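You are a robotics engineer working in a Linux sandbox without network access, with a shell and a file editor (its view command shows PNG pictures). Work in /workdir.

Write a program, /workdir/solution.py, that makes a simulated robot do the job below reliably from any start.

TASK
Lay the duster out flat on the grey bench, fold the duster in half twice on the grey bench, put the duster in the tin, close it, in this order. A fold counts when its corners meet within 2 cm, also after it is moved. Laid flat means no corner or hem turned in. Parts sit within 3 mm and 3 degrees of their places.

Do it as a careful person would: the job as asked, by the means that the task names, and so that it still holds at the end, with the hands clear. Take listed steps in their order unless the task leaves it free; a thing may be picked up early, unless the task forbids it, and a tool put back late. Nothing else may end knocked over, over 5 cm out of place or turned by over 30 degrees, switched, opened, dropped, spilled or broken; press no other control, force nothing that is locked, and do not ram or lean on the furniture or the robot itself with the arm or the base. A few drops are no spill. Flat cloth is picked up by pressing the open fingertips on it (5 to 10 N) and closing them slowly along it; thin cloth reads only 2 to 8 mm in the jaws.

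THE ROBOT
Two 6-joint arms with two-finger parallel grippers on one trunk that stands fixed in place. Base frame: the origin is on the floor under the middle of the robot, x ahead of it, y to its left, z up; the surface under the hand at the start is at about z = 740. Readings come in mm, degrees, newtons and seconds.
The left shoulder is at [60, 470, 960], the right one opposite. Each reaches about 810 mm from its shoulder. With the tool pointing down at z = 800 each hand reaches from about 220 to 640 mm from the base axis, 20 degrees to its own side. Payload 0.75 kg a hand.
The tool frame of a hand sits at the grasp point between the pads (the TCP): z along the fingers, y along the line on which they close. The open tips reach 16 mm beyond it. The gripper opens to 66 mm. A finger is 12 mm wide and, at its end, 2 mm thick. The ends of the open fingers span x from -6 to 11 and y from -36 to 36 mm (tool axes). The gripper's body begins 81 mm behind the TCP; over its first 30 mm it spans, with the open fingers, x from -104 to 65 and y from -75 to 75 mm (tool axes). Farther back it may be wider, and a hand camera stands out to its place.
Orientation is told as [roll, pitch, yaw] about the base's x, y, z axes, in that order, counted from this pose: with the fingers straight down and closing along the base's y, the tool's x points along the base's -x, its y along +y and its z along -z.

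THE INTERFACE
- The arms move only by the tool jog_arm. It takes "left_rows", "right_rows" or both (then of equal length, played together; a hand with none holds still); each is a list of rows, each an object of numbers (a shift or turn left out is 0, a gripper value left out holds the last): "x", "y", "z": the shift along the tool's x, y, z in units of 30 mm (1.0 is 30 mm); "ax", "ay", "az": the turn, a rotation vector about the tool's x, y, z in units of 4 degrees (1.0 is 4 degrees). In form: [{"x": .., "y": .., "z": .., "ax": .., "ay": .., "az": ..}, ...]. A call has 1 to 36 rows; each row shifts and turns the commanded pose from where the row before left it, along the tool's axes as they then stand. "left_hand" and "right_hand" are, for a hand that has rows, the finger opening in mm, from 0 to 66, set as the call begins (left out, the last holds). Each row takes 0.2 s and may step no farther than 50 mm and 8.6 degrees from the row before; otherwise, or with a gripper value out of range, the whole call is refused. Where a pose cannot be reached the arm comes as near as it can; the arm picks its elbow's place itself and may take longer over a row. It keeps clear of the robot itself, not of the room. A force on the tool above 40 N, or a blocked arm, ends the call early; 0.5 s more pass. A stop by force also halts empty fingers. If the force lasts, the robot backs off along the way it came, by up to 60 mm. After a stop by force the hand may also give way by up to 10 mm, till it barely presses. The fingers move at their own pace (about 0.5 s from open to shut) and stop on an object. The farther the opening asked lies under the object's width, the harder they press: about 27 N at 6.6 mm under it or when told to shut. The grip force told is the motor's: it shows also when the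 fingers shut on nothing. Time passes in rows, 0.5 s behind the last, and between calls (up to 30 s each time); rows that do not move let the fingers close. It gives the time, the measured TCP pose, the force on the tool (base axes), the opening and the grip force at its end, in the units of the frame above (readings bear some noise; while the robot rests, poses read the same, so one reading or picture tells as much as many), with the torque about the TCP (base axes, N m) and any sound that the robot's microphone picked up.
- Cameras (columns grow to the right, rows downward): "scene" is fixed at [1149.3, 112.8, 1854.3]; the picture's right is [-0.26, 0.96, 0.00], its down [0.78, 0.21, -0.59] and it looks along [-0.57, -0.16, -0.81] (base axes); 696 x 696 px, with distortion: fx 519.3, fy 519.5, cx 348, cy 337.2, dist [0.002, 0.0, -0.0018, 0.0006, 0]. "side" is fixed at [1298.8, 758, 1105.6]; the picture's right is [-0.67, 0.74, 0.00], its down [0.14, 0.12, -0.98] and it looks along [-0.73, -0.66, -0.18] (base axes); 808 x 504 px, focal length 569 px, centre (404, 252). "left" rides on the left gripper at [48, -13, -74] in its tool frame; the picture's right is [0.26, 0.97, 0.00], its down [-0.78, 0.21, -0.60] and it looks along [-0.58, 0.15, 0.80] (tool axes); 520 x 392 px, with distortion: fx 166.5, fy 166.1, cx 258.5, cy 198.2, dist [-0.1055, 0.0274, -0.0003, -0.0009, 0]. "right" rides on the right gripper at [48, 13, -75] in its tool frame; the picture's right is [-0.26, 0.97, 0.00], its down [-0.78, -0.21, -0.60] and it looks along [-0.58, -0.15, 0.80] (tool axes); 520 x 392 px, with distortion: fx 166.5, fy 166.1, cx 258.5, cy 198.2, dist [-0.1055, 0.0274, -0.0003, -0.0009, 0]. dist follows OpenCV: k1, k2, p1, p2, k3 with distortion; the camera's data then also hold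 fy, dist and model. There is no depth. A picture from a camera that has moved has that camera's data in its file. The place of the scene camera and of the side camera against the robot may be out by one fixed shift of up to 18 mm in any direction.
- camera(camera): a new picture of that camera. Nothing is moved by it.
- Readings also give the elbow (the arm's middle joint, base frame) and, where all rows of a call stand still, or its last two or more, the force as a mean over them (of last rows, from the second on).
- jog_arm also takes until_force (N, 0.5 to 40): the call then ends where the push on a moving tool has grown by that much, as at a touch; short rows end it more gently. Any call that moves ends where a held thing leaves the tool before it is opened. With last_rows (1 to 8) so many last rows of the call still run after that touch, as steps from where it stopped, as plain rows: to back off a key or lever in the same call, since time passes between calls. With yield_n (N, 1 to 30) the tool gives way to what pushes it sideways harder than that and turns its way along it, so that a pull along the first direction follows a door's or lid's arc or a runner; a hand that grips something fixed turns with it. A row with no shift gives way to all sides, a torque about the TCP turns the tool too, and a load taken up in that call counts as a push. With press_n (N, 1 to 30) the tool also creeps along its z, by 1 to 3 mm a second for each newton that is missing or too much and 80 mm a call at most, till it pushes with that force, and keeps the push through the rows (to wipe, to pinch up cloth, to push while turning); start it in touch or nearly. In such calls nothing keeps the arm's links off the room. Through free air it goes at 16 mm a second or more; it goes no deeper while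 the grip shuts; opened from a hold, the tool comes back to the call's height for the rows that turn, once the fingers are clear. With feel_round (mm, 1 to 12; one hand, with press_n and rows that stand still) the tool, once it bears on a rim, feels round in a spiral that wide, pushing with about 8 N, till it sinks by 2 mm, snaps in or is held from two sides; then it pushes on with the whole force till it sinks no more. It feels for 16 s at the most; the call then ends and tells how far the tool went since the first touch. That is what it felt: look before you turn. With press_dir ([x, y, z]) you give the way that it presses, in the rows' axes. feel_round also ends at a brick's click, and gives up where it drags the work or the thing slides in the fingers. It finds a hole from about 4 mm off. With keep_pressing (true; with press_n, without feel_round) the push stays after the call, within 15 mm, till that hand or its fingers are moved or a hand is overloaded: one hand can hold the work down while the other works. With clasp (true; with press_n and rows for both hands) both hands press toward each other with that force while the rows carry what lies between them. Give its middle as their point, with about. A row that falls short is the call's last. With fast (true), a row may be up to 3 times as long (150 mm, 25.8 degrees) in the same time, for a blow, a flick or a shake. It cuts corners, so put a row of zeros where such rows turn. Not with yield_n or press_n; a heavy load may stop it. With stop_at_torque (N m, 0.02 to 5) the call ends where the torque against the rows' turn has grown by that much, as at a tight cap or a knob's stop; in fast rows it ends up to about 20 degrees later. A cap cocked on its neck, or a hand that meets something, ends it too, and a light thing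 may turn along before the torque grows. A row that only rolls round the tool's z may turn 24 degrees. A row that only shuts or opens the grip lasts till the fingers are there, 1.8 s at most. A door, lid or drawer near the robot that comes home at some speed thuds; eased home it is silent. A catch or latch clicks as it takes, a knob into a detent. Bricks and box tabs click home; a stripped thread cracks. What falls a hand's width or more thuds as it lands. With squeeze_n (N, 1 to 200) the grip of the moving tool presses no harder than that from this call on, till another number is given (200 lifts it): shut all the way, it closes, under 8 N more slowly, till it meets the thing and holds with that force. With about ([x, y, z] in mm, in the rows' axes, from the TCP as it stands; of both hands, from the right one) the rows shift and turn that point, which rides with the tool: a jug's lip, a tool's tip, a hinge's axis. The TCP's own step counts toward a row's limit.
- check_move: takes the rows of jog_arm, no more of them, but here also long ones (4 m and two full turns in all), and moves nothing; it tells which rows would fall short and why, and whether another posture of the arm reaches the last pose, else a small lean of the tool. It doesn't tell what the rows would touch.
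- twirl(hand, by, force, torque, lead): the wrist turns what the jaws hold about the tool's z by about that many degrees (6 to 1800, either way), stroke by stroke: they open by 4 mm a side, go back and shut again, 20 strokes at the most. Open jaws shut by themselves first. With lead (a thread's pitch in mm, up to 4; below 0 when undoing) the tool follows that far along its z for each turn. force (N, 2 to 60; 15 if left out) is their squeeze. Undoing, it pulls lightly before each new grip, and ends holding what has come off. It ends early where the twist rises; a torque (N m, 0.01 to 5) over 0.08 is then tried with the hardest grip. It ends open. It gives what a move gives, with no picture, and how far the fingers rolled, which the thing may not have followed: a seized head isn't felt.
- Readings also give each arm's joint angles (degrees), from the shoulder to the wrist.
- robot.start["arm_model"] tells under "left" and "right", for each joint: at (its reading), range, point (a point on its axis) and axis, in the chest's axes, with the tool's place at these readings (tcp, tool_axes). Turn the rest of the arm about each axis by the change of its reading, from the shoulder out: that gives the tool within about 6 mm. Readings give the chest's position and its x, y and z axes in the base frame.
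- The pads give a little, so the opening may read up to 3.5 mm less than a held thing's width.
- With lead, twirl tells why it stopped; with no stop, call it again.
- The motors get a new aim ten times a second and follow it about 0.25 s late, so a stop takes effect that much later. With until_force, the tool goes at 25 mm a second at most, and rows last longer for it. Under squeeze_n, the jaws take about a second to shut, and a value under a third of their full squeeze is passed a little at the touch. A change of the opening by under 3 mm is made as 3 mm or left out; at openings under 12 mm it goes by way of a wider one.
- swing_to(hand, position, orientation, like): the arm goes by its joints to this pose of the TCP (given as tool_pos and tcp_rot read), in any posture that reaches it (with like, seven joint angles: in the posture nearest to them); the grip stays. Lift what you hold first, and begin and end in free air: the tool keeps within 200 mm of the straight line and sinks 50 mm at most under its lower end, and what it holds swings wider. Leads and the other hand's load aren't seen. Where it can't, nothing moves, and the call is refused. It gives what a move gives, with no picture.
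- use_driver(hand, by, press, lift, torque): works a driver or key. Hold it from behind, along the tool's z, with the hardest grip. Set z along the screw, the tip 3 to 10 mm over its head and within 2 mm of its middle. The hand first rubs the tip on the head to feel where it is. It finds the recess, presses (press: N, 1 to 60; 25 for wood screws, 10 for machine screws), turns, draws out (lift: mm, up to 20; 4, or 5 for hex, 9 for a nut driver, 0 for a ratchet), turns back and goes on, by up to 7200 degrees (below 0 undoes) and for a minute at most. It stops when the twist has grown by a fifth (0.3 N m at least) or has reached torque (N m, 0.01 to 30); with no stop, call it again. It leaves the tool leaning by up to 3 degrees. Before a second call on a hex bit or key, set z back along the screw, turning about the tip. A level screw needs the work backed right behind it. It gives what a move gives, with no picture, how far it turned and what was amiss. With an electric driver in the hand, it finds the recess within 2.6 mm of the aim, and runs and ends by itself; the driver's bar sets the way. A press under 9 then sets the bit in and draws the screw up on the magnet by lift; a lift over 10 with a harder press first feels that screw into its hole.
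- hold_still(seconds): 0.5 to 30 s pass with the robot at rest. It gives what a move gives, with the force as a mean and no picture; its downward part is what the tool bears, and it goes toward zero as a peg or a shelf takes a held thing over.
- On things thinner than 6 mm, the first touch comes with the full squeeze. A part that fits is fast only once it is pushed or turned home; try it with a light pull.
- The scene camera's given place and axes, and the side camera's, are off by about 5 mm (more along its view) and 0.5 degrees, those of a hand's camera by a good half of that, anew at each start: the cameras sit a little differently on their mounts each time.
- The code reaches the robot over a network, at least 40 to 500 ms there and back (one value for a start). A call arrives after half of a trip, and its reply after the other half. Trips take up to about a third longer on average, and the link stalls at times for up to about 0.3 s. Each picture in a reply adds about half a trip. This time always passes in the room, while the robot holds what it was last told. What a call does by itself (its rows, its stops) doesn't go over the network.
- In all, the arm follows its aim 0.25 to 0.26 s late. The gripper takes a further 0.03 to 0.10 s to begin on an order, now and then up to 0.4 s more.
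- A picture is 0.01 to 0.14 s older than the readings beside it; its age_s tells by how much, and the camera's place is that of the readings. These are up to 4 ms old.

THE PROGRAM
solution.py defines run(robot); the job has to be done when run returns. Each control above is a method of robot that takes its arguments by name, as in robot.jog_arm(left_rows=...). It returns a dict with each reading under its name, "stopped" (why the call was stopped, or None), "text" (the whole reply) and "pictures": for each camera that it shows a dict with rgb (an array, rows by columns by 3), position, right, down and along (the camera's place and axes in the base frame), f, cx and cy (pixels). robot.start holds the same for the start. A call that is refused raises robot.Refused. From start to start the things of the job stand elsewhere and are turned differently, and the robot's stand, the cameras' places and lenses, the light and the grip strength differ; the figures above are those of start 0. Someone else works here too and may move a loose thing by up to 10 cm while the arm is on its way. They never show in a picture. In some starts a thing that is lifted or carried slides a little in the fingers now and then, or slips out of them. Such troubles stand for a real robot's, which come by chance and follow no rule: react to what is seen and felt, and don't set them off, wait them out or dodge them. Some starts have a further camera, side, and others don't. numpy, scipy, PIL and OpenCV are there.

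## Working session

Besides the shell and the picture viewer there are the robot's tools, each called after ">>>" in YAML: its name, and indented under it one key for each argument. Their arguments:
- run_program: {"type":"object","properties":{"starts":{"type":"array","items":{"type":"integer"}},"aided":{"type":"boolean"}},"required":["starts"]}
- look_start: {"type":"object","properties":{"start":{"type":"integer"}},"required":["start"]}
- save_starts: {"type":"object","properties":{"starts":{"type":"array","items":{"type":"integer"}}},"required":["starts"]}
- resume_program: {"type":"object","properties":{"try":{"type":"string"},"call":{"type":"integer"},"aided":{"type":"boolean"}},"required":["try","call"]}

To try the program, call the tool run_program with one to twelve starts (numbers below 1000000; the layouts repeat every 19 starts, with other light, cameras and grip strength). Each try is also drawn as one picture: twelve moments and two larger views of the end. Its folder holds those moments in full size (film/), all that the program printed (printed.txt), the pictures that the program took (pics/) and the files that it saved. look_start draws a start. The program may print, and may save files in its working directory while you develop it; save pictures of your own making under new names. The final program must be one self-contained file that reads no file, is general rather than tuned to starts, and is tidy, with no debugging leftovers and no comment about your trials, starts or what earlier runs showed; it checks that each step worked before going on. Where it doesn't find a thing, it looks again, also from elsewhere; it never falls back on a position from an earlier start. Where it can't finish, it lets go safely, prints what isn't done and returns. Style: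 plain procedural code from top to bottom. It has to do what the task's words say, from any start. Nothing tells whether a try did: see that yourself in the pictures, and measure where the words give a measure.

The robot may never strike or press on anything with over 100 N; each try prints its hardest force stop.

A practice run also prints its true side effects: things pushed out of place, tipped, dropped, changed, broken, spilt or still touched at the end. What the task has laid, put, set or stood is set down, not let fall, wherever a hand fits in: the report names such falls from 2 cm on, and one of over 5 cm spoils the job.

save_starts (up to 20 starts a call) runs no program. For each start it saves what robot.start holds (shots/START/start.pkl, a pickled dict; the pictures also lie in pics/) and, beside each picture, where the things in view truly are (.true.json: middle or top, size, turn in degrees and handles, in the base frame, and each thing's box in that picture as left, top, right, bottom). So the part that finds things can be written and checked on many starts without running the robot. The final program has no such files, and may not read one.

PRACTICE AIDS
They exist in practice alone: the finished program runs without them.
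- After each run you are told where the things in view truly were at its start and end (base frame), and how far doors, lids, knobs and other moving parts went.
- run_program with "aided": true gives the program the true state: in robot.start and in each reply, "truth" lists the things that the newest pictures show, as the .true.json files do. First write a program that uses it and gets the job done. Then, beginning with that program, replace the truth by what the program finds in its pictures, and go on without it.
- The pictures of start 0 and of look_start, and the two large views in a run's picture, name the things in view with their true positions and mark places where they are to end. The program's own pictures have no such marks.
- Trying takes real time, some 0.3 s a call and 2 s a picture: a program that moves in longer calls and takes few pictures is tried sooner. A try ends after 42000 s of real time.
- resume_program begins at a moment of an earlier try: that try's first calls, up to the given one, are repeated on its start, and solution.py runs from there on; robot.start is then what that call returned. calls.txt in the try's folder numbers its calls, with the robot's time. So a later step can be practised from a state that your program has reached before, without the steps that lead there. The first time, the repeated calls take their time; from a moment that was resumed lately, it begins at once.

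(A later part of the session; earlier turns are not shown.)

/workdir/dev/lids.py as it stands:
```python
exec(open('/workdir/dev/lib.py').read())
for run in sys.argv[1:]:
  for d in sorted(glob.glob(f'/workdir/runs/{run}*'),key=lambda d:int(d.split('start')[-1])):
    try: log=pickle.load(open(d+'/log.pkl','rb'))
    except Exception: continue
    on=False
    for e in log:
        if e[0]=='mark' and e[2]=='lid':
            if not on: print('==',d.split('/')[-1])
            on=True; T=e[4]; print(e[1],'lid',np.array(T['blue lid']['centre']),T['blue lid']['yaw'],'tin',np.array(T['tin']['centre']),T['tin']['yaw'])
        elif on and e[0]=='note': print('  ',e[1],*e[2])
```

```bash
cd /workdir; cat src/c_motion.py src/d_cloth.py
```

```text
# ---------------------------------------------------------------- moving the arms

SAG = np.array([0.0, 0.27, 0.2, 0.6, 0.0, -0.35])       # a joint's reading less its command, without friction
STICK = np.array([0.25, 0.5, 0.42, 0.17, 0.17, 0.25])   # how far a joint trails its command


def take(reply):
    """Stores the readings of a reply."""
    S.reply = reply
    for hand in HANDS:
        arm = S.arm[hand]
        axes = Rotation.from_euler("xyz", reply[hand + "_tcp_rot"], degrees=True).as_matrix() @ DOWN_POSE
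        q = inverse(arm, np.array(reply[hand + "_tool_pos"], float), axes)
        arm.q = np.array(reply[hand + "_joint angles"], float)[JOINTS] if q is None else q
        arm.gap = reply[hand + "_finger_gap"]
        arm.force = np.array(reply.get(hand + "_mean force") or reply[hand + "_wrist_force"], float)
        arm.moment = np.array(reply[hand + "_moment"], float)
    return reply


def pose_of(hand):
    return pose_at(hand, S.arm[hand].q)


def rows_between(a, b, step, spin):
    return max(1, math.ceil(norm(b[0] - a[0]) / step), math.ceil(norm(turn_between(a[1], b[1])) / spin))


def row_from(a, b):
    shift, spin = a[1].T @ (b[0] - a[0]) / 30, a[1].T @ turn_between(a[1], b[1]) / 4
    return dict(zip(("x", "y", "z", "ax", "ay", "az"), map(float, np.r_[shift, spin])))


def joint_leg(hand, q, goal, count):
    """Joint readings along the straight line to a pose or, where that leaves the reach, by the joints."""
    end, start = joints_for(hand, goal, 0.0), pose_at(hand, q)
    if end is None:
        raise OutOfReach(f"the {hand} hand cannot reach {np.round(goal[0])}")
    leg = [joints_for(hand, between(start, goal, i / count), 0.0) for i in range(1, count)] + [end]
    if any(point is None for point in leg):
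        return [q + (end - q) * (i + 1) / count for i in range(count)]
    return leg


def plan_rows(tracks, pace):
    """Rows that take the arms along their joint readings, each joint led by as much as it trails."""
    rows = {hand: [] for hand in tracks}
    for points in zip(*tracks.values()):
        steps = {}
        for hand, q in zip(tracks, points):
            arm = S.arm[hand]
            last = forward(arm, arm.planned - SAG + STICK * arm.lead)
            arm.planned, arm.lead = q, np.clip(arm.lead + (q - arm.planned) / 0.08, -1, 1)
            steps[hand] = last, forward(arm, q - SAG + STICK * arm.lead)
        count = max(rows_between(*step, pace * 48.0, pace * 8.3) for step in steps.values())
        for hand, step in steps.items():
            rows[hand] += [row_from(between(*step, i / count), between(*step, (i + 1) / count)) for i in range(count)]
    return rows


def aim_of(hand):
    return pose_at(hand, S.arm[hand].planned)


def move(paths, step=30.0, grips=None, touching=False, **options):
    """Moves hands together through their lists of poses, step mm to a row. Gives why it was stopped, or None.
    Unless a hand is touching something, its next move starts from where it has got to."""
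    paths = {hand: [aim_of(hand)] + (path if isinstance(path, list) else [path]) for hand, path in paths.items()}
    tracks, pace = {hand: [S.arm[hand].planned] for hand in paths}, 3.0 if options.get("fast") else 1.0
    for k in range(1, max(map(len, paths.values()))):
        legs = {hand: (path[min(k, len(path)) - 1], path[min(k, len(path) - 1)]) for hand, path in paths.items()}
        count = max(rows_between(*leg, step, pace * 6.5) for leg in legs.values())
        for hand, leg in legs.items():
            tracks[hand] += joint_leg(hand, tracks[hand][-1], leg[1], count)
    rows = plan_rows({hand: track[1:] for hand, track in tracks.items()}, pace)
    options.update({hand + "_hand": float(gap) for hand, gap in (grips or {}).items()})
    stopped = None
    for first in range(0, max(map(len, rows.values())), 36):
        if not stopped:
            part = {hand + "_rows": rows[hand][first:first + 36] for hand in rows}
            stopped = take(S.robot.jog_arm(**part, **options))["stopped"]
    for hand in paths:
        if stopped or not touching:
            S.arm[hand].planned = S.arm[hand].q
    return stopped


def still(hands, count=1, grips=None, **options):
    """Rows that do not move: for the fingers, for pressing and for a steady force reading."""
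    options.update({hand + "_hand": float(gap) for hand, gap in (grips or {}).items()})
    return take(S.robot.jog_arm(**{hand + "_rows": [{}] * count for hand in hands}, **options))


def settle(goals, within=1.5, tries=3):
    """Corrects what the soft joints leave over."""
    for _ in range(tries):
        off = {hand: goal for hand, goal in goals.items() if norm(pose_of(hand)[0] - goal[0]) > within}
        if not off:
            break
        move(off)


def look(camera):
    return make_view(camera, S.robot.camera(camera=camera)["pictures"][camera])


def within_reach(hand, pose):
    """The pose or, if the arm does not reach it, the nearest one on the way to the parking place."""
    for share in np.arange(0.0, 1.0, 0.04):
        if joints_for(hand, between(pose, parked(hand), share), 2.0) is not None:
            return between(pose, parked(hand), share)
    return parked(hand)


def raised(hand, by):
    return within_reach(hand, shifted(aim_of(hand), by * UP))


def begin(robot):
    S.robot, S.scene_error, S.chance = robot, np.zeros(6), np.random.default_rng(0)
    S.arm = {hand: load_arm(hand, robot.start) for hand in HANDS}
    take(robot.start)
    for arm in S.arm.values():
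        arm.planned, arm.lead = arm.q, np.zeros(6)


def parked(hand):
    return above((300.0, 330.0 * SIDE[hand]), 260.0), grip_axes(-30.0 * SIDE[hand])


def park(hands=HANDS):
    """Takes the hands up and out of the scene camera's view of the work."""
    away = [hand for hand in hands if norm(aim_of(hand)[0] - parked(hand)[0]) > 25]
    if away:
        move({hand: [raised(hand, max(0.0, BENCH_Z + 100 - aim_of(hand)[0][2])), parked(hand)] for hand in away}, 40.0)


def survey():
    """Pictures in which to seek a thing: from the scene camera, then with the hands parked, then from the hands."""
    yield look("scene")
    park()
    yield look("scene")
    for y, yaw in ((330.0, 0.0), (170.0, 0.0), (400.0, 60.0)):
        move({hand: (above((350.0, SIDE[hand] * y), 260.0), grip_axes(SIDE[hand] * yaw)) for hand in HANDS}, 40.0)
        yield from map(look, HANDS)
    park()


def notice(name, view, lift=0.0):
    """Seeks the lid or the tin in a picture and takes note of its place. Tells whether it was found."""
    found = find_lid(view, LID_TOP + lift) if name == "lid" else find_tin(view)
    if found is not None:
        S.things[name] = fit_thing(name, found, view, lift)[0]
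    return found is not None


def locate(name, lift=0.0):
    if not any(notice(name, view, lift) for view in survey()):
        raise Trouble(f"the {name} is not to be seen")


def see_closely(hand, name, lift=0.0):
    """Refines the thing's place with the hand's camera. Gives how much higher than told its four corners are,
    or None if it is not where it was thought to be."""
    thing, agree, heights = fit_thing(name, S.things[name], look(hand), lift, loose=True)
    note("closely", hand, name, thing - S.things[name], agree, heights, quiet=agree >= 22)
    if agree < 22 or norm((thing - S.things[name])[:2]) > 20 or abs(heights).max() > 14:
        return None
    S.things[name] = thing
    return heights


def calibrate():
    """Looks at the lid, the tin and the bench from several postures and fits the arms and cameras to them.
    Tells whether the pictures agree with the result."""
    views = [look("scene")] + [make_view(hand, S.robot.start["pictures"][hand]) for hand in HANDS]
    S.things = {"bench": find_bench(views[0])}
    locate("lid")
    locate("tin")
    for dx, dy, height, yaw, lean in ((0, 0, 195, 0, 0), (0, -60, 145, 85, 0), (20, -40, 145, 0, 25), (0, 40, 125, -90, 0),
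                                      (-20, 60, 145, -130, 0), (-60, -120, 145, -30, 10)):
        goals = {}
        for hand, name in zip(HANDS, ("lid", "tin")):
            x, y = np.clip(S.things[name][0], 280.0, 470.0) + dx, max(SIDE[hand] * S.things[name][1], 260.0) + dy
            goals[hand] = within_reach(hand, (above((x, SIDE[hand] * y), height), grip_axes(SIDE[hand] * yaw, lean)))
        move({hand: [goal, goal] for hand, goal in goals.items()}, 38.0, {hand: OPEN for hand in HANDS})
        views += [look(hand) for hand in HANDS]
    agree = adjust(views)
    note("calibrated", *[f"{share:.2f}/{count}" for share, count in agree.values()])
    return all(share > 0.6 for share, _ in agree.values())


# ---------------------------------------------------------------- seeing the duster

CORNER_WEIGHTS = (-0.087, -0.29, 5.4, 0.019, -1.39, -5.6)


def cloth_mask(plan, dimmest):
    """Where the plan shows the duster, out to the middle of its blurred edge, at no less than a share of its usual brightness."""
    sure = is_purple(plan)
    if not sure.any():
        return sure
    tint = plan[..., 0] + plan[..., 2] - 2 * plan[..., 1]
    edge = (cv2.dilate(sure.astype(np.uint8), np.ones((11, 11))) > 0) & (plan[..., 0] > plan[..., 1])
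    return (sure | edge & (tint > 0.42 * np.median(tint[sure]))) & (plan[..., 2] > dimmest * np.median(plan[sure, 2]))


def footprint(view, low, high, height=1.5, dimmest=0.0):
    """The duster's outline as points 1 mm apart, anticlockwise, and for each how bright it is just outside:
    about 1 on bare bench, less in the shadow of a raised fold, and dark where the robot hides the hem."""
    plan = plan_view(view, low, high, height, 1.0)
    mask = cv2.morphologyEx(cloth_mask(plan, dimmest).astype(np.uint8), cv2.MORPH_CLOSE, np.ones((7, 7)))
    mask = cv2.morphologyEx(mask, cv2.MORPH_OPEN, np.ones((3, 3)))
    contours = cv2.findContours(mask, cv2.RETR_EXTERNAL, cv2.CHAIN_APPROX_NONE)[0]
    if not contours or max(map(cv2.contourArea, contours)) < 400:
        return None, None
    points = gaussian_filter1d(low + max(contours, key=cv2.contourArea)[:, 0, ::-1], 1.0, axis=0, mode="wrap")
    run = np.r_[0, np.cumsum(np.linalg.norm(np.diff(points, axis=0), axis=1))]
    outline = np.stack([np.interp(np.arange(0, run[-1], 1.0), run, points[:, k]) for k in (0, 1)], -1)
    outward = unit(np.roll(outline, 4, 0) - np.roll(outline, -4, 0))[:, ::-1] * [-1, 1]
    beside = np.array([outline + gap * outward - low for gap in (3.0, 6.0)])
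    return outline, sample(plan.max(-1), beside[..., ::-1]).min(0)


def line_through(points):
    """Middle, direction (first to last) and scatter of a row of points."""
    middle = points.mean(0)
    direction = np.linalg.svd(points - middle, full_matrices=False)[2][0]
    direction = direction * np.sign(direction @ (points[-1] - points[0]))
    return middle, direction, float(np.std((points - middle) @ across(direction)))


def crossing(first, second):
    """Where two lines meet."""
    (p, u, _), (q, v, _) = first, second
    return p + u * ((q - p) @ across(v)) / (u @ across(v) + 1e-9)


def find_corners(outline, light, eye):
    """The outline's pointed places, best first. Merit is the log of the odds that one is a corner of the duster and
    no fold's tip: it is sharp, casts no shadow, lies far out and does not rise away from the eye."""
    count, corners = len(outline), []
    back, ahead = unit(np.roll(outline, 14, 0) - outline), unit(np.roll(outline, -14, 0) - outline)
    bend = wrap(np.degrees(np.arctan2(ahead[:, 1], ahead[:, 0]) - np.arctan2(-back[:, 1], -back[:, 0])))
    for i in np.flatnonzero(bend > 35):
        around = np.arange(i - 12, i + 13) % count
        if bend[i] < bend[around].max():
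            continue
        lines = []
        for way in (1, -1):
            points, run = outline[(i + way * np.arange(5, 55)) % count], 14
            while run < 50 and line_through(points[:run + 6])[2] < 0.45 + 0.004 * run:
                run += 6
            lines.append(line_through(points[:run]))
        u, v = lines[0][1], lines[1][1]
        angle = wrap(heading(v) - heading(u))
        if not 20 < angle < 140:
            continue
        place = crossing(*lines)
        blunt = float(np.linalg.norm(outline - place, axis=1).min())
        place, inward = place if blunt < 5 else outline[i], unit(u + v)
        cues = [max(0.0, angle - 90), min(blunt, 10.0), light[around].min(),
                norm(place - outline.mean(0)), inward @ unit(eye[:2] - place), 1.0]
        merit = float(np.dot(cues, CORNER_WEIGHTS))
        corners.append(SimpleNamespace(place=place, inward=inward, angle=angle, index=i, merit=merit))
    return sorted(corners, key=lambda corner: -corner.merit)


def area_of(outline):
    return cv2.contourArea(outline.astype(np.float32))


def tips_of(outline):
    """The four points of the outline that span the largest quadrilateral, anticlockwise."""
    hull = cv2.convexHull(outline.astype(np.float32))[:, 0].astype(float)
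    hull = hull[np.argsort([heading(point - hull.mean(0)) for point in hull])]
    best = 0.0, None
    for i, first in enumerate(hull):
        for j in range(i + 2, len(hull)):
            sides = (hull - first) @ across(hull[j] - first)
            if np.ptp(sides) > best[0]:
                best = np.ptp(sides), [i, sides.argmin(), j, sides.argmax()]
    return hull[best[1]]


def sharpened(outline, tip):
    """Where the hems beside this tip of the outline would meet if its corner lay flat."""
    index = np.linalg.norm(outline - tip, axis=1).argmin()
    place = crossing(*(line_through(outline[(index + way * np.arange(30, 70)) % len(outline)]) for way in (1, -1)))
    return place if norm(place - tip) < 27 and norm(place - outline.mean(0)) > norm(tip - outline.mean(0)) else tip


def square_through(tips):
    """(x, y, yaw) of the square that fits four points best; its corners are in the points' order."""
    middle = tips.mean(0)
    spokes = sum(complex(*(tip - middle)) * (-1j) ** k for k, tip in enumerate(tips))
    return np.r_[middle, math.degrees(np.angle(spokes)) - 45.0]


def fit_box(points, box):
    """Fits a rectangle (x, y, yaw, length along yaw, width) to outline points."""
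    first, box = np.array(box, float), np.array(box, float)
    for reach in (30.0, 20.0, 12.0, 8.0, 5.0):
        normal, pull = 0.01 * np.eye(5), 0.01 * (first - box)
        for k in range(4):
            out = toward(box[2] + 90 * k)
            depth, along = (points - box[:2]) @ out - box[3 + k % 2] / 2, (points - box[:2]) @ across(out)
            near = (abs(depth) < reach) & (abs(along) < box[4 - k % 2] / 2 - 8)
            rows = np.tile(np.r_[out, 0.0, 0.5 * (k % 2 == 0), 0.5 * (k % 2)], (near.sum(), 1))
            rows[:, 2] = -np.radians(along[near])
            weights = 1 / (1 + (3 * depth[near] / reach) ** 2)
            normal += rows.T @ (rows * weights[:, None])
            pull += rows.T @ (weights * depth[near])
        box += np.linalg.solve(normal, pull)
    return box


def box_round(outline, yaw=0.0):
    """The rectangle that fits the outline, counted from the side nearest to yaw, and how far the two stray apart."""
    middle, size, angle = cv2.minAreaRect(outline.astype(np.float32))
    quarters = round((yaw - angle) / 90)
    box = fit_box(outline, np.r_[middle, angle + 90 * quarters, size[::-1] if quarters % 2 else size])
    axes = np.array([toward(box[2]), toward(box[2] + 90)])
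    local = (outline - box[:2]) @ axes.T
    corners = box[3:] / 2 * np.array([(1, 1), (1, -1), (-1, 1), (-1, -1)])
    blunt = np.linalg.norm(local[:, None] - corners, axis=2).min(0)
    return box, float(max(blunt.max(), abs((abs(local) - box[3:] / 2).max(1)).max()))


def is_sized(box, length, width, within):
    return abs(box[3] - length) < within and abs(box[4] - width) < within


def see_box(view, box, least=0.6):
    """The duster's rectangle as a hand's own camera shows it, or None where too little of its outline lies on one."""
    reach = max(box[3:]) * 0.75 + 110
    outline, light = footprint(view, box[:2] - reach, box[:2] + reach)
    if outline is None or (light > 0.45).sum() < 100:
        return None
    found = fit_box(outline[light > 0.45], box)
    local = (outline[light > 0.45] - found[:2]) @ np.array([toward(found[2]), toward(found[2] + 90)]).T
    on_rim = np.mean(abs((abs(local) - found[3:] / 2).max(1)) < 8)
    note("box", view.name, found, found[:2] - box[:2], f"{on_rim:.2f}", quiet=True)
    return found if on_rim > least and norm(found[:2] - box[:2]) < 30 else None


def see_duster():
    """Parks the hands and gives the duster's outline and its corners. Takes note if the tin or the lid has been moved."""
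    park()
    for view in survey():
        if view.name == "scene":
            notice("tin", view)
            notice("lid", view)
        outline, light = footprint(view, *bench_limits(-30.0))
        if outline is not None:
            park()
            witness(outline)
            return outline, find_corners(outline, light, view.place)
    raise Trouble("the duster is not to be seen")
```

```bash
cd /workdir; cat src/f_flatten.py; cat dev/hooks.py dev/full.py dev/build.sh
```

```text
# ---------------------------------------------------------------- laying the duster flat

PLEAT = 46.0                            # how far from the held hem the pleat is raised
FLAT_WITHIN = 12.0                      # a corner or hem that is turned in takes more than this off the square
SWOOP = ((0.0, 235.0), (0.0, 188.0), (0.55, 152.0), (0.82, 92.0), (0.93, 64.0), (1.0, 36.0), (0.94, 3.0))  # share of the way, height


def free_middle(y):
    """The y nearest to this one at which the open duster has room between the tin and the lid."""
    right = square_corners(S.things["tin"], TIN_HALF)[:, 1].max()
    left = square_corners(S.things["lid"], LID_HALF)[:, 1].min()
    spare = max(0.0, (left - right - DUSTER) / 2 - 50)
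    return float(np.clip(y, (left + right) / 2 - spare, (left + right) / 2 + spare))


def hold_choices(hand, corner, way, body):
    """Ways to pinch a corner whose hem runs to the other hand (way 1: anticlockwise), such that the hand can then
    turn the cloth's body toward the heading body. A flap stays outside the jaws, by which the pleat is later drawn out."""
    angle, choices = float(np.clip(corner.angle, 40.0, 100.0)), []
    side_hem = heading(corner.inward) + way * angle / 2
    swing = wrap(body - side_hem)
    for skew in (0.0, angle / 4, angle / 2):
        closing = side_hem - way * skew
        on_hem = corner.place + toward(side_hem - way * angle) * (13.0 - skew / 6) / toward(angle)[1]
        place = on_hem + toward(closing) * PLEAT
        choices += [SimpleNamespace(cost=cost + skew / 50 + abs(swing) / 150, corner=corner, yaw=yaw + swing,
                                    pose=(above(place, 0.0), grip_axes(yaw, lean)))
                    for cost, yaw, lean in pinch_choices(hand, place, closing) if -165 < SIDE[hand] * (yaw + swing) < 100]
    return sorted(choices, key=lambda choice: choice.cost)


def pair_worth(first, second, between_them):
    """What it is worth to lift the duster by two corners with so much outline between them:
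    most where they are likely to share a hem, and more the farther apart they lie."""
    apart, real = norm(second.place - first.place), expit([first.merit, second.merit])
    share_hem = expit(0.8 * np.log(real).sum() - 0.06 * max(0.0, between_them - DUSTER - 5)
                      - 0.16 * max(0.0, apart - DUSTER) + 0.014 * apart - 1.7)
    return 6.0 * share_hem + real.sum() + min(apart, 280.0) / 80


def choose_pair(outline, corners):
    """The best two corners that both hands can pinch: (heading of the cloth's body, a hold for each hand), or None."""
    pairs, known = [], {}
    for first, second in itertools.permutations(corners, 2):
        between_them = (second.index - first.index) % len(outline)
        if norm(second.place - first.place) > 90 and between_them < 0.55 * len(outline):
            for hands, body in ((HANDS, 0.0), (HANDS[::-1], 180.0)):
                slant = abs(wrap(heading(across(second.place - first.place)) - body))
                if slant < 115:
                    pairs.append((slant / 120 - pair_worth(first, second, between_them), body, hands, (first, second)))
    best = np.inf, None
    for cost, body, hands, ends in sorted(pairs, key=lambda pair: pair[0]):
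        if cost + 0.3 > best[0]:
            break
        keys = [(hand, corner.index, body) for hand, corner in zip(hands, ends)]
        for key, corner, way in zip(keys, ends, (1, -1)):
            if key not in known:
                known[key] = hold_choices(key[0], corner, way, body)
        for a, b in itertools.product(known[keys[0]], known[keys[1]]):
            total = cost + (a.cost + b.cost) / 2
            if total < best[0] and min(hand_gap(shifted(a.pose, rise * UP), b.pose) for rise in (-25, 0, 25)) > 16:
                best = total, (body, dict(zip(hands, (a, b))))
    return best[1]


def pinch_corners(grips):
    """Looks at the corners from just above and pinches them. Tells whether both hands hold cloth."""
    move({hand: shifted(grip.pose, 110 * UP) for hand, grip in grips.items()}, 40.0, {hand: OPEN for hand in grips})
    poses = {}
    for hand, grip in grips.items():
        place = see_corner(look(hand), grip.corner)
        if place is None:
            note("corner gone", hand)
            return False
        poses[hand] = shifted(grip.pose, np.r_[place - grip.corner.place, 0.0])
    return hand_gap(*poses.values()) > 6 and pinch(poses, within=6.0)


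def hanging_length():
    """How far the cloth hangs down from the hands, as the scene camera shows it."""
    view, left, right = look("scene"), pose_of("left")[0], pose_of("right")[0]
    drop, share = np.meshgrid(np.arange(0.0, 240.0, 2.0), np.linspace(-0.2, 1.2, 150), indexing="ij")
    sheet = right + share[..., None] * (left - right) - drop[..., None] * UP
    shows = is_purple(sample(view.image, project(view, sheet))).sum(1) > 4
    return drop[shows, 0].max() if shows.any() else DUSTER


def lay_paths(way, y, apart, yaws, length):
    """For each hand the poses with which cloth that hangs so long is trailed down along x, as far as the arms allow; or None."""
    edge, scale = max(bench_limits()[0][0], 220.0), np.clip((length - 24.0) / (SWOOP[1][1] - 36.0), 0.35, 1.0)
    heights = [min(height, 36.0 + scale * (height - 36.0)) for _, height in SWOOP]
    for short in (0.0, 15.0, 30.0, 50.0, 75.0, 105.0):
        first, last = (230.0 + short / 3, 465.0 - short / 2) if way > 0 else (edge + 305.0 - short, edge + 85.0 - short / 3)
        paths = hanging_paths(list(zip((first + share * (last - first) for share, _ in SWOOP), heights)), y, apart, yaws)
        if paths is not None:
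            return paths
    return None


def unpinch(way):
    """Lets go of the pleats, sets the front fingertips on the flap and draws it on till the pleats are out."""
    still(HANDS, 2, {hand: 30.0 for hand in HANDS})
    glance(*HANDS)
    poses = {}
    for hand in HANDS:
        place, axes = aim_of(hand)
        ahead = unit(axes[:, 1] * [1, 1, 0]) * np.sign(way * axes[0, 1])
        dip = 7.0 + math.degrees(math.asin(axes[2, 1])) * np.sign(way * axes[0, 1])
        poses[hand] = turned((above(pose_of(hand)[0] - 22.0 * ahead - [0.0, 18.0 * SIDE[hand], 0.0], 6.0), axes), np.cross(UP, ahead) * dip)
    move({hand: [within_reach(hand, shifted(pose, rise * UP)) for rise in (10.0, 10.0, 0.0)] for hand, pose in poses.items()},
         6.0, {hand: OPEN for hand in HANDS}, touching=True)
    still(HANDS, 4, **pressing(HANDS, 4.0))
    glance(*HANDS)
    move({hand: within_reach(hand, shifted(aim_of(hand), [way * 52.0, SIDE[hand] * 5.0, 0.0])) for hand in HANDS}, 9.0,
         touching=True, **pressing(HANDS, 4.0))
    move({hand: raised(hand, 60.0) for hand in HANDS}, 15.0)


def spread(body, grips):
    """With a corner in each hand: lifts the duster, draws its hem taut and lays it down, trailing behind the hands.
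    They set off so quickly that the lower hem lands pointing back. Tells whether it could."""
    way, y, yaws = -toward(body)[0], free_middle(0.0), {hand: grips[hand].yaw for hand in HANDS}
    apart = norm((pose_of("left")[0] - pose_of("right")[0])[:2])
    hang = hanging_paths([(370.0 - 70.0 * way, 245.0)], y, apart, yaws)
    if hang is None:
        note("no hang", yaws, apart)
        return False
    move({hand: [raised(hand, 90.0)] + hang[hand] for hand in HANDS}, 24.0)
    apart, length = stretch(330.0), hanging_length()
    note("length", length)
    paths = lay_paths(way, y, apart, yaws, length)
    if paths is None:
        note("no path", yaws, apart)
        return False
    trail_down(paths, 4)
    unpinch(way)
    return True


def touch_choices(hand, places):
    """The tool axes with which the shut fingertips reach all these places on the bench: (cost, a pose for each place)."""
    out, choices = heading(np.mean(places, 0) - S.arm[hand].points[1][:2]), []
    for lean, swing in itertools.product((0.0, 12.0, -12.0, 24.0, -24.0, 34.0), (0.0, 40.0, -40.0)):
        poses = [(above(place, 0.0), grip_axes(out + swing * SIDE[hand], lean)) for place in places]
        if all(has_room(hand, shifted(pose, rise * UP)) for pose in poses for rise in (0.0, 60.0)):
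            choices.append((abs(lean) + abs(swing) / 8, poses))
    return choices


def pull_apart(tips, goals, inset, slant):
    """Strokes a fingertip down on each of two opposite corners, slanting from within, and slides the corners to their goals.
    Tells whether the hands have room for it."""
    choices, shifts, ways_up = [], {}, {}
    for hand, i in zip(HANDS, np.argsort(-tips[:, 1])):
        inward = unit(tips[1 - i] - tips[i])
        shifts[hand], ways_up[hand] = np.r_[goals[i] - tips[i], 0.0], np.r_[slant * inward, 1.0]
        choices.append(touch_choices(hand, tips[i] + inset * inward + [np.zeros(2), 35 * slant * inward, goals[i] - tips[i]]))
    pairs = [(a + b, left[0], right[0]) for (a, left), (b, right) in itertools.product(*choices) if min(map(hand_gap, left, right)) > 16]
    if not pairs:
        return False
    poses = dict(zip(HANDS, min(pairs, key=lambda pair: pair[0])[1:]))
    move({hand: shifted(pose, 35 * ways_up[hand] + 25 * UP) for hand, pose in poses.items()}, 40.0, {hand: 0.0 for hand in HANDS})
    touch_down(poses, 4.0, ways_up=ways_up)
    glance(*HANDS)
    move({hand: shifted(aim_of(hand), shifts[hand]) for hand in HANDS}, 6.0, touching=True, **pressing(HANDS, 4.0))
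    move({hand: raised(hand, 60.0) for hand in HANDS}, 15.0)
    return True


def pull_diagonal(outline, turn_number):
    """Draws two opposite corners of the duster out to those of a square. Tells whether the hands could reach any."""
    tips = np.array([sharpened(outline, tip) for tip in tips_of(outline)])
    square = square_through(tips)
    square += np.clip([np.clip(square[0], 375.0, 440.0) - square[0], free_middle(0.0) - square[1], -wrap(square[2], 90.0)],
                      [-45.0, -15.0, -10.0], [45.0, 15.0, 10.0])
    goals = square_corners(square, DUSTER / 2)
    first = int(np.prod(tips[0] - tips[2]) > 0) ^ turn_number % 2
    note("smooth", norm(tips[0] - tips[2]), norm(tips[1] - tips[3]))
    return any(pull_apart(tips[k::2], goals[k::2], 11.0, 1.0) for k in (first, 1 - first))


def is_flat(outline, within):
    """Whether the outline is the duster's full square, lying where both hands can fold it."""
    box, stray = box_round(outline)
    return is_sized(box, DUSTER, DUSTER, within) and stray < within and first_fold_holds(box) is not None


def lies_open(outline, corners):
    """Whether the duster is spread so far that drawing its corners apart may flatten it."""
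    likely = np.array([corner.place for corner in corners if corner.merit > -2.5]).reshape(-1, 2)
    all_show = all((np.linalg.norm(likely - tip, axis=1) < 15).any() for tip in tips_of(outline))
    return area_of(outline) > (0.54 if all_show else 0.79) * DUSTER**2


def smooth():
    """Looks at the duster and, where it lies open, draws its diagonals out in turn for as long as it gains by that.
    Gives its outline and corners as last seen."""
    outline, corners = see_duster()
    areas, gaining = [area_of(outline)], lies_open(outline, corners)
    while gaining and not is_flat(outline, min(6.5 + 1.5 * len(areas), FLAT_WITHIN)) and pull_diagonal(outline, len(areas)):
        outline, corners = see_duster()
        areas.append(area_of(outline))
        gaining = len(areas) < 3 or len(areas) < 8 and max(areas[-2:]) > 1.02 * max(areas[:-2])
    return outline, corners


def inner_places(outline):
    """Points well inside the outline, those farthest from its edge first."""
    points = outline[::12]
    points = np.vstack([points + share * (outline.mean(0) - points) for share in (0.3, 0.6, 1.0)])
    depths = np.array([cv2.pointPolygonTest(outline.astype(np.float32), tuple(map(float, p)), True) for p in points])
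    return points[np.argsort(-depths)[:max(1, (depths > 15).sum())]]


def single_hold(outline, corners):
    """A hand and its pose for pinching the duster: at a corner if it can be, else anywhere, also in the tin."""
    spots = [(corner.place + 28 * corner.inward, [heading(corner.inward) + skew for skew in (0, 30, -30)]) for corner in corners]
    spots += [(place, [0.0, 90.0, 45.0, 135.0]) for place in inner_places(outline)]
    for place, closings in spots:
        hands = HANDS if place[1] > 0 else HANDS[::-1]
        if outside_square(S.things["tin"], TIN_INSIDE - 48, place) == 0:
            for yaw in S.things["tin"][2] + 90.0 * np.arange(4):
                pose = above(place, TIN_FLOOR), grip_axes(yaw)
                if has_room("right", pose, ()) and has_room("right", shifted(pose, 110 * UP), ()):
                    return "right", pose
        for hand in hands:
            choices = [choice for closing in closings for choice in pinch_choices(hand, place, closing)]
            if choices:
                return hand, (above(place, 0.0), grip_axes(*min(choices)[1:]))
    raise Trouble("the duster lies out of reach")


def drag_out(outline, corners):
    """Lifts the duster with one hand till it hangs and trails it down along the middle of the bench."""
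    hand, pose = single_hold(outline, corners)
    note("drag", hand, pose[0])
    move({hand: shifted(pose, 100 * UP)}, 40.0, {hand: OPEN})
    if pinch({hand: pose}):
        y, yaw = free_middle(0.0), -50.0 * SIDE[hand]
        path = [within_reach(hand, (above((x, y + SIDE[hand] * side), height), grip_axes(yaw, 20.0)))
                for x, side, height in ((250, -20, 280), (280, -10, 240), (470, 50, 40), (510, 60, 12))]
        move({hand: [raised(hand, 130.0), raised(hand, 260.0)] + path}, 20.0)
    set_down([hand])


def lay_flat():
    """Works on the duster till it lies as a full square within both hands' reach. Gives its rectangle."""
    doubtful, tail, failures = [], np.zeros(2), 0
    while S.reply["time"] < PATIENCE:
        try:
            outline, corners = smooth()
            if is_flat(outline, FLAT_WITHIN):
                return box_round(outline)[0]
            for corner in corners:
                trailing = 0 < (outline @ tail).max() - corner.place @ tail + 5 < 25 * norm(tail)
                corner.merit += 2.0 * (trailing and area_of(outline) < 0.62 * DUSTER**2)
                corner.merit += S.chance.normal(0.0, 0.3) - sum(norm(corner.place - place) < 50 for place in doubtful)
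            corners = sorted(corners, key=lambda corner: -corner.merit)[:7]
            pair = choose_pair(outline, corners) if failures < 3 else None
            if pair is None:
                doubtful, tail, failures = [], np.zeros(2), 0
                drag_out(outline, corners)
                continue
            confess(pair)
            doubtful, failures = doubtful + [hold.corner.place for hold in pair[1].values()] * 2, failures + 1
            if pinch_corners(pair[1]) and spread(*pair):
                tail, failures = toward(pair[0]), 0
                doubtful = [aim_of(hand)[0][:2] - 40 * tail for hand in HANDS]
                continue
        except OutOfReach as reason:
            note(reason)
        set_down(HANDS)
    raise Trouble("the duster will not lie flat")


# ================================================================ development hooks
import pickle, copy, traceback, base64, zlib, time as _time
np.set_printoptions(precision=1, suppress=True, linewidth=250)
LOG = []
class Spy:
    def __init__(self, robot):
        self.robot, self.start, self.Refused = robot, robot.start, robot.Refused
        self.n = CALL0
        self.truth = {t['name']: t for t in robot.start.get('truth') or []}
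    def __getattr__(self, name):
        def call(**kw):
            if getattr(S, 'reply', {}).get('time', 0) > LIMIT: raise SystemError('time limit')
            r = getattr(self.robot, name)(**kw); self.n += 1
            self.truth.update({t['name']: t for t in r.get('truth') or []})
            e = {k: v for k, v in r.items() if k not in ('pictures',)}
            e['pictures'] = {c: {k: v for k, v in p.items() if k != 'rgb'} for c, p in (r.get('pictures') or {}).items()}
            LOG.append(('call', self.n, name, kw, e))
            return r
        return call
CALL0 = 0
VERBOSE = True
LIMIT = 1e9
def state():
    return copy.deepcopy({k: v for k, v in vars(S).items() if k not in ('robot', 'reply', 'views', 'scene')})
def mark(tag):
    LOG.append(('mark', S.robot.n, tag, state(), copy.deepcopy(S.robot.truth)))
def say(*a):
    line = ' '.join([f'[{S.robot.n} {S.reply["time"]:.0f}s]'] + [f'{x:.1f}' if isinstance(x, float) else str(x) for x in a]); LOG.append(('say', S.robot.n, line))
    if VERBOSE: print(line)
def true_corners():
    return np.array(S.robot.truth['duster']['own_corners'])
def dev_run(robot, body):
    t0 = _time.time(); spy = Spy(robot)
    try:
        body(spy)
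    except Exception:
        print(traceback.format_exc()[-500:] if 'time limit' not in traceback.format_exc()[-40:] else 'time limit')
    finally:
        try: mark('end')
        except Exception: pass
        pickle.dump(LOG, open('log.pkl', 'wb')); print('wall', round(_time.time() - t0))
def restore(robot, blob):
    vars(S).update(pickle.loads(zlib.decompress(base64.b64decode(blob)))); S.robot = robot; S.reply = robot.start
def gauge():
    T = S.robot.truth; d = lambda n, k: np.r_[S.things[n][:2] - T[k]['centre'][:2], wrap(S.things[n][2] - T[k]['yaw'], 90)]
    return d('lid', 'blue lid'), d('tin', 'tin')
def note(*a, quiet=False):
    LOG.append(('note', S.robot.n, tuple(str(x) if isinstance(x, Exception) else x for x in a)))
    if not quiet: say(*a)
def glance(*cams):
    for c in cams:
        try: S.robot.camera(camera=c)
        except S.robot.Refused: pass
def layout(robot):
    T = {t['name']: t for t in robot.start['truth']}
    return int(np.linalg.norm(np.array(TINS) - T['tin']['centre'][:2], axis=1).argmin())
TINS = [[499, -421], [355, -218], [409, -307], [430, -221], [465, -358], [511, -316], [470, -388], [400, -286], [366, -282], [374, -369], [398, -328], [408, -233], [406, -460], [281, -322], [475, -399], [433, -280], [391, -371], [430, -285], [519, -394]]
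def lid_on_tin():
    T = S.robot.truth; l, t = T['blue lid'], T['tin']
    return np.r_[np.array(l['centre']) - t['centre'], wrap(l['yaw'] - t['yaw'], 90), l['tilt']]
def rect_of(outline):
    (cx, cy), (w, h), a = cv2.minAreaRect(outline.astype(np.float32)); 
    while abs(a) > 45: a, w, h = a - math.copysign(90, a), h, w
    return np.array([cx, cy]), np.array([w, h]), a
def glance(*cams, quiet=False):
    for c in cams:
        try: S.robot.camera(camera=c)
        except S.robot.Refused: pass
def spread_of():
    C = true_corners(); D = np.linalg.norm(C[:, None] - C[None], axis=2)
    return np.sort(D[np.triu_indices(4, 1)]).round().astype(int)
def tell_corners(cam=None):
    if cam: glance(cam)
    return (spread_of(),) if 'duster' in S.robot.truth else ()
def witness(outline):
    box, stray = box_round(outline); mark('see'); D = S.robot.truth.get('duster')
    say('SEE', box[3:].round().astype(int), f'stray {stray:.0f} area {cv2.contourArea(outline.astype(np.float32)) / 240**2:.2f}', *((f"| open {D['lies_open']}", spread_of(), f"top {D['top_z'] - 740:.0f}") if D else ()))
def confess(pair):
    if 'duster' in S.robot.truth:
        C = true_corners(); D = {h: np.linalg.norm(C[:, :2] - g.corner.place, axis=1) for h, g in pair[1].items()}
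        say('pair', pair[0], *[f'{h[0]} c{d.argmin()}/{d.min():.0f}' for h, d in D.items()])
_gauge, _lid_on_tin = gauge, lid_on_tin
def gauge(): return _gauge() if 'tin' in S.robot.truth else (None, None)
def lid_on_tin(): return _lid_on_tin() if 'tin' in S.robot.truth else None
job = run
def tell_heights():
    glance('side', 'scene')
    return (np.sort(true_corners()[:, 2] - 740).round().astype(int),) if 'duster' in S.robot.truth else ()
VERBOSE = False
LIMIT = 640
def run(robot): dev_run(robot, job)
#!/bin/bash
cd /workdir; cat src/*.py dev/hooks.py "$@" > solution.py; python3 -m py_compile solution.py && rm -rf __pycache__ && echo BUILD OK
```

```bash
cd /workdir; cat src/h_lid.py; python3 dev/lids.py 039; cat dev/t26.py; python3 dev/t26.py 039 2>&1 | tail -30
```

```text
# ---------------------------------------------------------------- the lid

KNOB_HOLD = 14.0                        # the fingertips' height over the lid's underside when they hold its knob
SEATED = 39.5                           # how much higher the lid lies on the tin than on the bench


def holds_knob(hand):
    return 20 < S.arm[hand].gap < 36


def knob_hold(hand, goal, lift, goal_lift):
    """A pose on the lid's knob from which the hand can carry the lid to the goal, and by how much it is then turned."""
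    lid, choices = S.things["lid"], []
    for lean in (0.0, 10.0, 20.0, 30.0):
        for yaw in lid[2] + 90.0 * np.arange(4):
            pose = above(lid, KNOB_HOLD + lift), grip_axes(yaw, lean)
            for spin in wrap(goal[2] - lid[2], 90.0) + np.array([0.0, 90.0, -90.0]):
                end = shifted(carried(pose, lid, np.r_[goal[:2], lid[2] + spin]), (goal_lift - lift) * UP)
                if all(has_room(hand, shifted(p, rise * UP), ()) for p in (pose, end) for rise in (0.0, 75.0)):
                    awkward = abs(wrap(yaw + 25 * SIDE[hand])) + abs(wrap(yaw + spin + 25 * SIDE[hand]))
                    choices.append((awkward + abs(spin), pose, spin))
        if choices:
            return min(choices, key=lambda choice: choice[0])[1:]
    return None


def pick_lid(hand, goal, lift=0.0, goal_lift=0.0):
    """Grips the lid's knob. Gives the hand's pose, the lid's (x, y, yaw) and its turn on the way to the goal, or None."""
    for rise in (75.0, 45.0):
        hold = knob_hold(hand, goal, lift, goal_lift)
        if hold is None:
            return None
        clear = raised(hand, max(0.0, hold[0][0][2] + rise - aim_of(hand)[0][2]))
        move({hand: [clear, shifted(hold[0], rise * UP)]}, 40.0, {hand: OPEN})
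    hold = None if see_closely(hand, "lid", lift) is None else knob_hold(hand, goal, lift, goal_lift)
    if hold is None or move({hand: [shifted(hold[0], 28 * UP), hold[0]]}, 10.0):
        return None
    settle({hand: hold[0]}, 1.5, 2)
    still([hand], 2, {hand: 0.0})
    if not holds_knob(hand):
        return None
    pose, lid = pose_of(hand), S.things["lid"]
    closing = unit(pose[1][:2, 1])
    lid[:2] += closing * ((pose[0][:2] - lid[:2]) @ closing)
    return pose, lid.copy(), hold[1]


def put_down(hand, pose):
    """Carries the lid across to over this pose of the hand, lowers it to the bench and lets go."""
    if holds_knob(hand):
        move({hand: [(np.r_[pose[0][:2], aim_of(hand)[0][2]], pose[1]), shifted(pose, 6 * UP)]}, 25.0)
        move({hand: shifted(pose, -1.5 * UP)}, 3.0)
    let_go([hand])


def move_lid(hand, goal, lift=0.0):
    """Carries the lid, low over the bench, to a place on it. Tells whether it then lies there."""
    hold = pick_lid(hand, goal, lift)
    if hold:
        pose, lid, spin = hold
        move({hand: shifted(pose, 18 * UP)}, 25.0)
        put_down(hand, shifted(carried(pose, lid, np.r_[goal[:2], lid[2] + spin]), -lift * UP))
    else:
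        let_go([hand])
    park()
    locate("lid")
    note("lid moved", bool(hold), S.things["lid"][:2] - goal[:2])
    return norm((S.things["lid"] - goal)[:2]) < 25


def clear_lid():
    """Sets the lid aside, to the left, if it lies where the duster is to be spread."""
    for _ in range(5):
        if square_corners(S.things["lid"], LID_HALF)[:, 1].min() > 295:
            return
        x, y = np.clip(S.things["lid"][0], 300.0, 450.0), min(425.0, bench_limits(95.0)[1][1])
        move_lid("left", np.array([x, y, 0.0]))
    raise Trouble("the lid could not be set aside")


def passing_place():
    """A place beside the tin where both hands reach the lid."""
    return np.array([340.0, max(10.0, square_corners(S.things["tin"], TIN_HALF)[:, 1].max() + 140), S.things["tin"][2]])


def set_lid(hand, hold):
    """Carries the lid to just over the tin, sees how it hangs in the jaws and lowers it in line with the tin.
    Tells whether it was still held there."""
    (pose, lid, spin), tin = hold, S.things["tin"]
    goal = S.things["lid"] = np.r_[tin[:2], lid[2] + spin + wrap(tin[2] - lid[2] - spin, 90.0)]
    hover = shifted(carried(pose, lid, goal), (SEATED + 12) * UP)
    move({hand: [shifted(pose, 15 * UP), shifted(pose, (SEATED + 22) * UP), shifted(hover, 10 * UP), hover]}, 25.0)
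    heights = see_closely(hand, "lid", SEATED + 12) if holds_knob(hand) else None
    if heights is None:
        return False
    end = shifted(carried(pose_of(hand), S.things["lid"], goal), -(12 + heights.mean()) * UP)
    settle({hand: shifted(end, 10 * UP)}, 0.7, 3)
    move({hand: shifted(end, 1 * UP)}, 3.0, touching=True)
    note("low", pose_of(hand)[0] - end[0])
    still([hand], 5, **pressing([hand], 4.0))
    note("down", pose_of(hand)[0] - end[0], S.arm[hand].gap)
    return True


def put_lid_on():
    """Measures the tin from where the hand will let go of the lid, then fetches the lid and sets it on.
    Tells whether it is seated: level with the rim and no higher than it should be."""
    hand, lid, tin = "right", S.things["lid"], S.things["tin"]
    pose, spin = knob_hold(hand, tin, 0.0, SEATED)
    lookout = shifted(carried(pose, lid, np.r_[tin[:2], lid[2] + spin]), (SEATED + 45) * UP)
    move({hand: [shifted(lookout, 30 * UP), lookout]}, 30.0, {hand: OPEN})
    rim = see_closely(hand, "tin")
    hold = None if rim is None else pick_lid(hand, S.things["tin"], 0.0, SEATED)
    tin = S.things["tin"]
    found, agree, _ = fit_thing("tin", tin, look("scene"))
    note("tin again", found - tin, agree)
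    if not hold or agree < 8 or norm((found - tin)[:2]) > 12:
        let_go([hand])
        return False
    if not set_lid(hand, hold):
        put_down(hand, hold[0])
        return False
    still([hand], 2, {hand: OPEN})
    move({hand: [raised(hand, 45.0), lookout]}, 20.0)
    S.things["lid"] = tin.copy()
    top = see_closely(hand, "lid", SEATED)
    note("free", lid_on_tin(), rim, top)
    return top is not None and (top - rim).max() < 2.8


def close_tin():
    """Passes the lid from the left hand to the right and sets it on the tin; takes it off again if it does not sit."""
    for _ in range(12):
        park()
        locate("lid")
        mark("lid")
        if norm((S.things["lid"] - S.things["tin"])[:2]) < 130:
            locate("lid", SEATED)
            move_lid("right", passing_place(), SEATED + 3)
            continue
        locate("tin")
        if S.things["lid"][1] > passing_place()[1] + 40 or knob_hold("right", S.things["tin"], 0.0, SEATED) is None:
            move_lid("left", passing_place())
        elif put_lid_on():
            return
    raise Trouble("the lid does not sit on the tin")
== 039_start21
323 lid [428. 432. 757.] 1.0 tin [ 409. -308.  762.] 125.0
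   327 closely left lid [-2.1  1.6  0.1] 52 [0.4 0.6 0.3 0.1]
   340 lid moved True [ 78.8 341.9]
341 lid [417. 358. 757.] -5.0 tin [ 409. -308.  762.] 125.0
   345 closely left lid [-2.   0.4  0.1] 48 [0.7 0.9 0.8 0.6]
   355 lid moved True [ 2.4 -0.4]
356 lid [348.  12. 757.] -55.0 tin [ 409. -308.  762.] 125.0
   359 closely right tin [ 0.2 -0.6 -0.1] 48 [-1.2 -1.5 -2.6 -2.3]
   362 closely right lid [-5.6  4.1  0.1] 50 [-3.4 -2.5 -3.2 -4. ]
   367 tin again [-0.   0.7 -0. ] 40
   369 closely right lid [2.  2.9 0.5] 40 [-2.7 -4.5 -7.2 -5.4]
   372 low [ 0.4 -0.4  4.6]
   373 down [ 1.2 -0.3 -1.4] 29.0
   376 closely right lid [0.5 0.  0.1] 52 [-1.1 -0.4 -0.9 -1.6]
   376 free [ 0.  0. 34.  0.  0.] [-1.2 -1.5 -2.6 -2.3] [-1.1 -0.4 -0.9 -1.6]
== 039_start25
212 lid [436. 437. 757.] -89.0 tin [ 468. -390.  762.] -26.0
   216 closely left lid [ 4.   3.8 -0. ] 52 [-0.7 -0.2  1.   0.5]
   225 lid moved True [-0.3 -5.2]
226 lid [339.  13. 757.] -116.0 tin [ 468. -390.  762.] -26.0
   229 closely right tin [ 2.8 -5.4  0.4] 61 [-1.1 -0.4 -0.3 -1. ]
   232 closely right lid [ 1.3 -0.6  0.2] 52 [-2.2 -1.6 -0.3 -0.8]
   236 tin again [ 1.6  3.1 -0.6] 20
   238 closely right lid [-2.8  1.4 -0.1] 42 [-8.6 -4.2 -3.  -7.5]
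   240 low [ 1.3 -0.   0.8]
   241 down [ 1.8 -0.2 -0. ] 29.2
   244 closely right lid [2.1 0.1 0.1] 51 [-1.7 -0.9  0.4 -0.4]
   244 free [ 2. -1. 34.  0.  0.] [-1.1 -0.4 -0.3 -1. ] [-1.7 -0.9  0.4 -0.4]
== 039_start30
253 lid [446. 428. 757.] -180.0 tin [ 408. -234.  762.] -91.0
   257 closely left lid [-0.4  3.8 -0.1] 54 [-1.2 -1.2 -1.6 -1.7]
   266 lid moved True [5.3 0.2]
267 lid [341.  10. 757.] 178.0 tin [ 408. -234.  762.] -91.0
   270 closely right tin [-0.7 -5.7  0.7] 58 [-0.9 -0.6 -1.4 -1.7]
   273 closely right lid [-0.3 -2.6  0.2] 50 [ 0.9  1.6  0.2 -0.5]
   278 tin again [ 0.3 -0.  -0.4] 20
   280 closely right lid [-1.5  3.3  1.3] 34 [ -6.1  -6.2 -13.5 -13.3]
   284 low [1.2 0.  4.4]
   285 down [0.9 1.1 1.2] 29.0
   288 closely right lid [ 1.1  0.4 -0. ] 52 [-1.1 -0.6 -1.4 -1.9]
   288 free [ 1.  1. 34.  0.  0.] [-0.9 -0.6 -1.4 -1.7] [-1.1 -0.6 -1.4 -1.9]
exec(open('/workdir/dev/lib.py').read())
np.set_printoptions(precision=2, suppress=True, linewidth=200)
rows=[]
for d in sorted(glob.glob('/workdir/runs/03[678]*')):
    try: log=load_run(d.split('/')[-1])
    except Exception: continue
    use([e for e in log if e[0]=='mark'][0]); calls=[e for e in log if e[0]=='call']; stage='flat'
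    marks={e[1]:e[2] for e in log if e[0]=='mark'}
    for i,e in enumerate(calls):
        if e[1]-1 in marks: stage=marks[e[1]-1]
        for h in HANDS:
            if e[3].get(h+'_hand')==7.0:
                prev=[c for c in calls[:i] if h+'_rows' in c[3]]
                seq=[]
                for c in prev[::-1]:
                    if 'press_n' not in c[3]: break
                    ax=P(c,h)[1]; seq.append(np.array(c[4][h+'_moment'])@unit(np.cross(ax[:,1],UP)))
                if i+1<len(calls): rows.append((stage,d[-9:],e[1],h,np.array(seq[::-1]),calls[i+1][4][h+'_finger_gap']))
for st in ('see','fold1','ridge'):
    R=[r for r in rows if r[0]==st]; print(st,len(R))
    for lo,hi in ((0,.13),(.13,.25),(.25,.35),(.35,9)):
        g=np.array([r[5] for r in R if lo<=abs(r[4][-1])<hi]); print('  ',lo,hi,len(g),np.sort(g) if len(g)<45 else np.histogram(g,[0,.5,1.2,1.6,2,2.5,3,20])[0])
print(np.bincount([len(r[4]) for r in rows]))
for r in rows:
    if r[0]=='fold1': print(r[1:])
see 0
   0 0.13 0 []
   0.13 0.25 0 []
   0.25 0.35 0 []
   0.35 9 0 []
fold1 0
   0 0.13 0 []
   0.13 0.25 0 []
   0.25 0.35 0 []
   0.35 9 0 []
ridge 0
   0 0.13 0 []
   0.13 0.25 0 []
   0.25 0.35 0 []
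   0.35 9 0 []
[]
```

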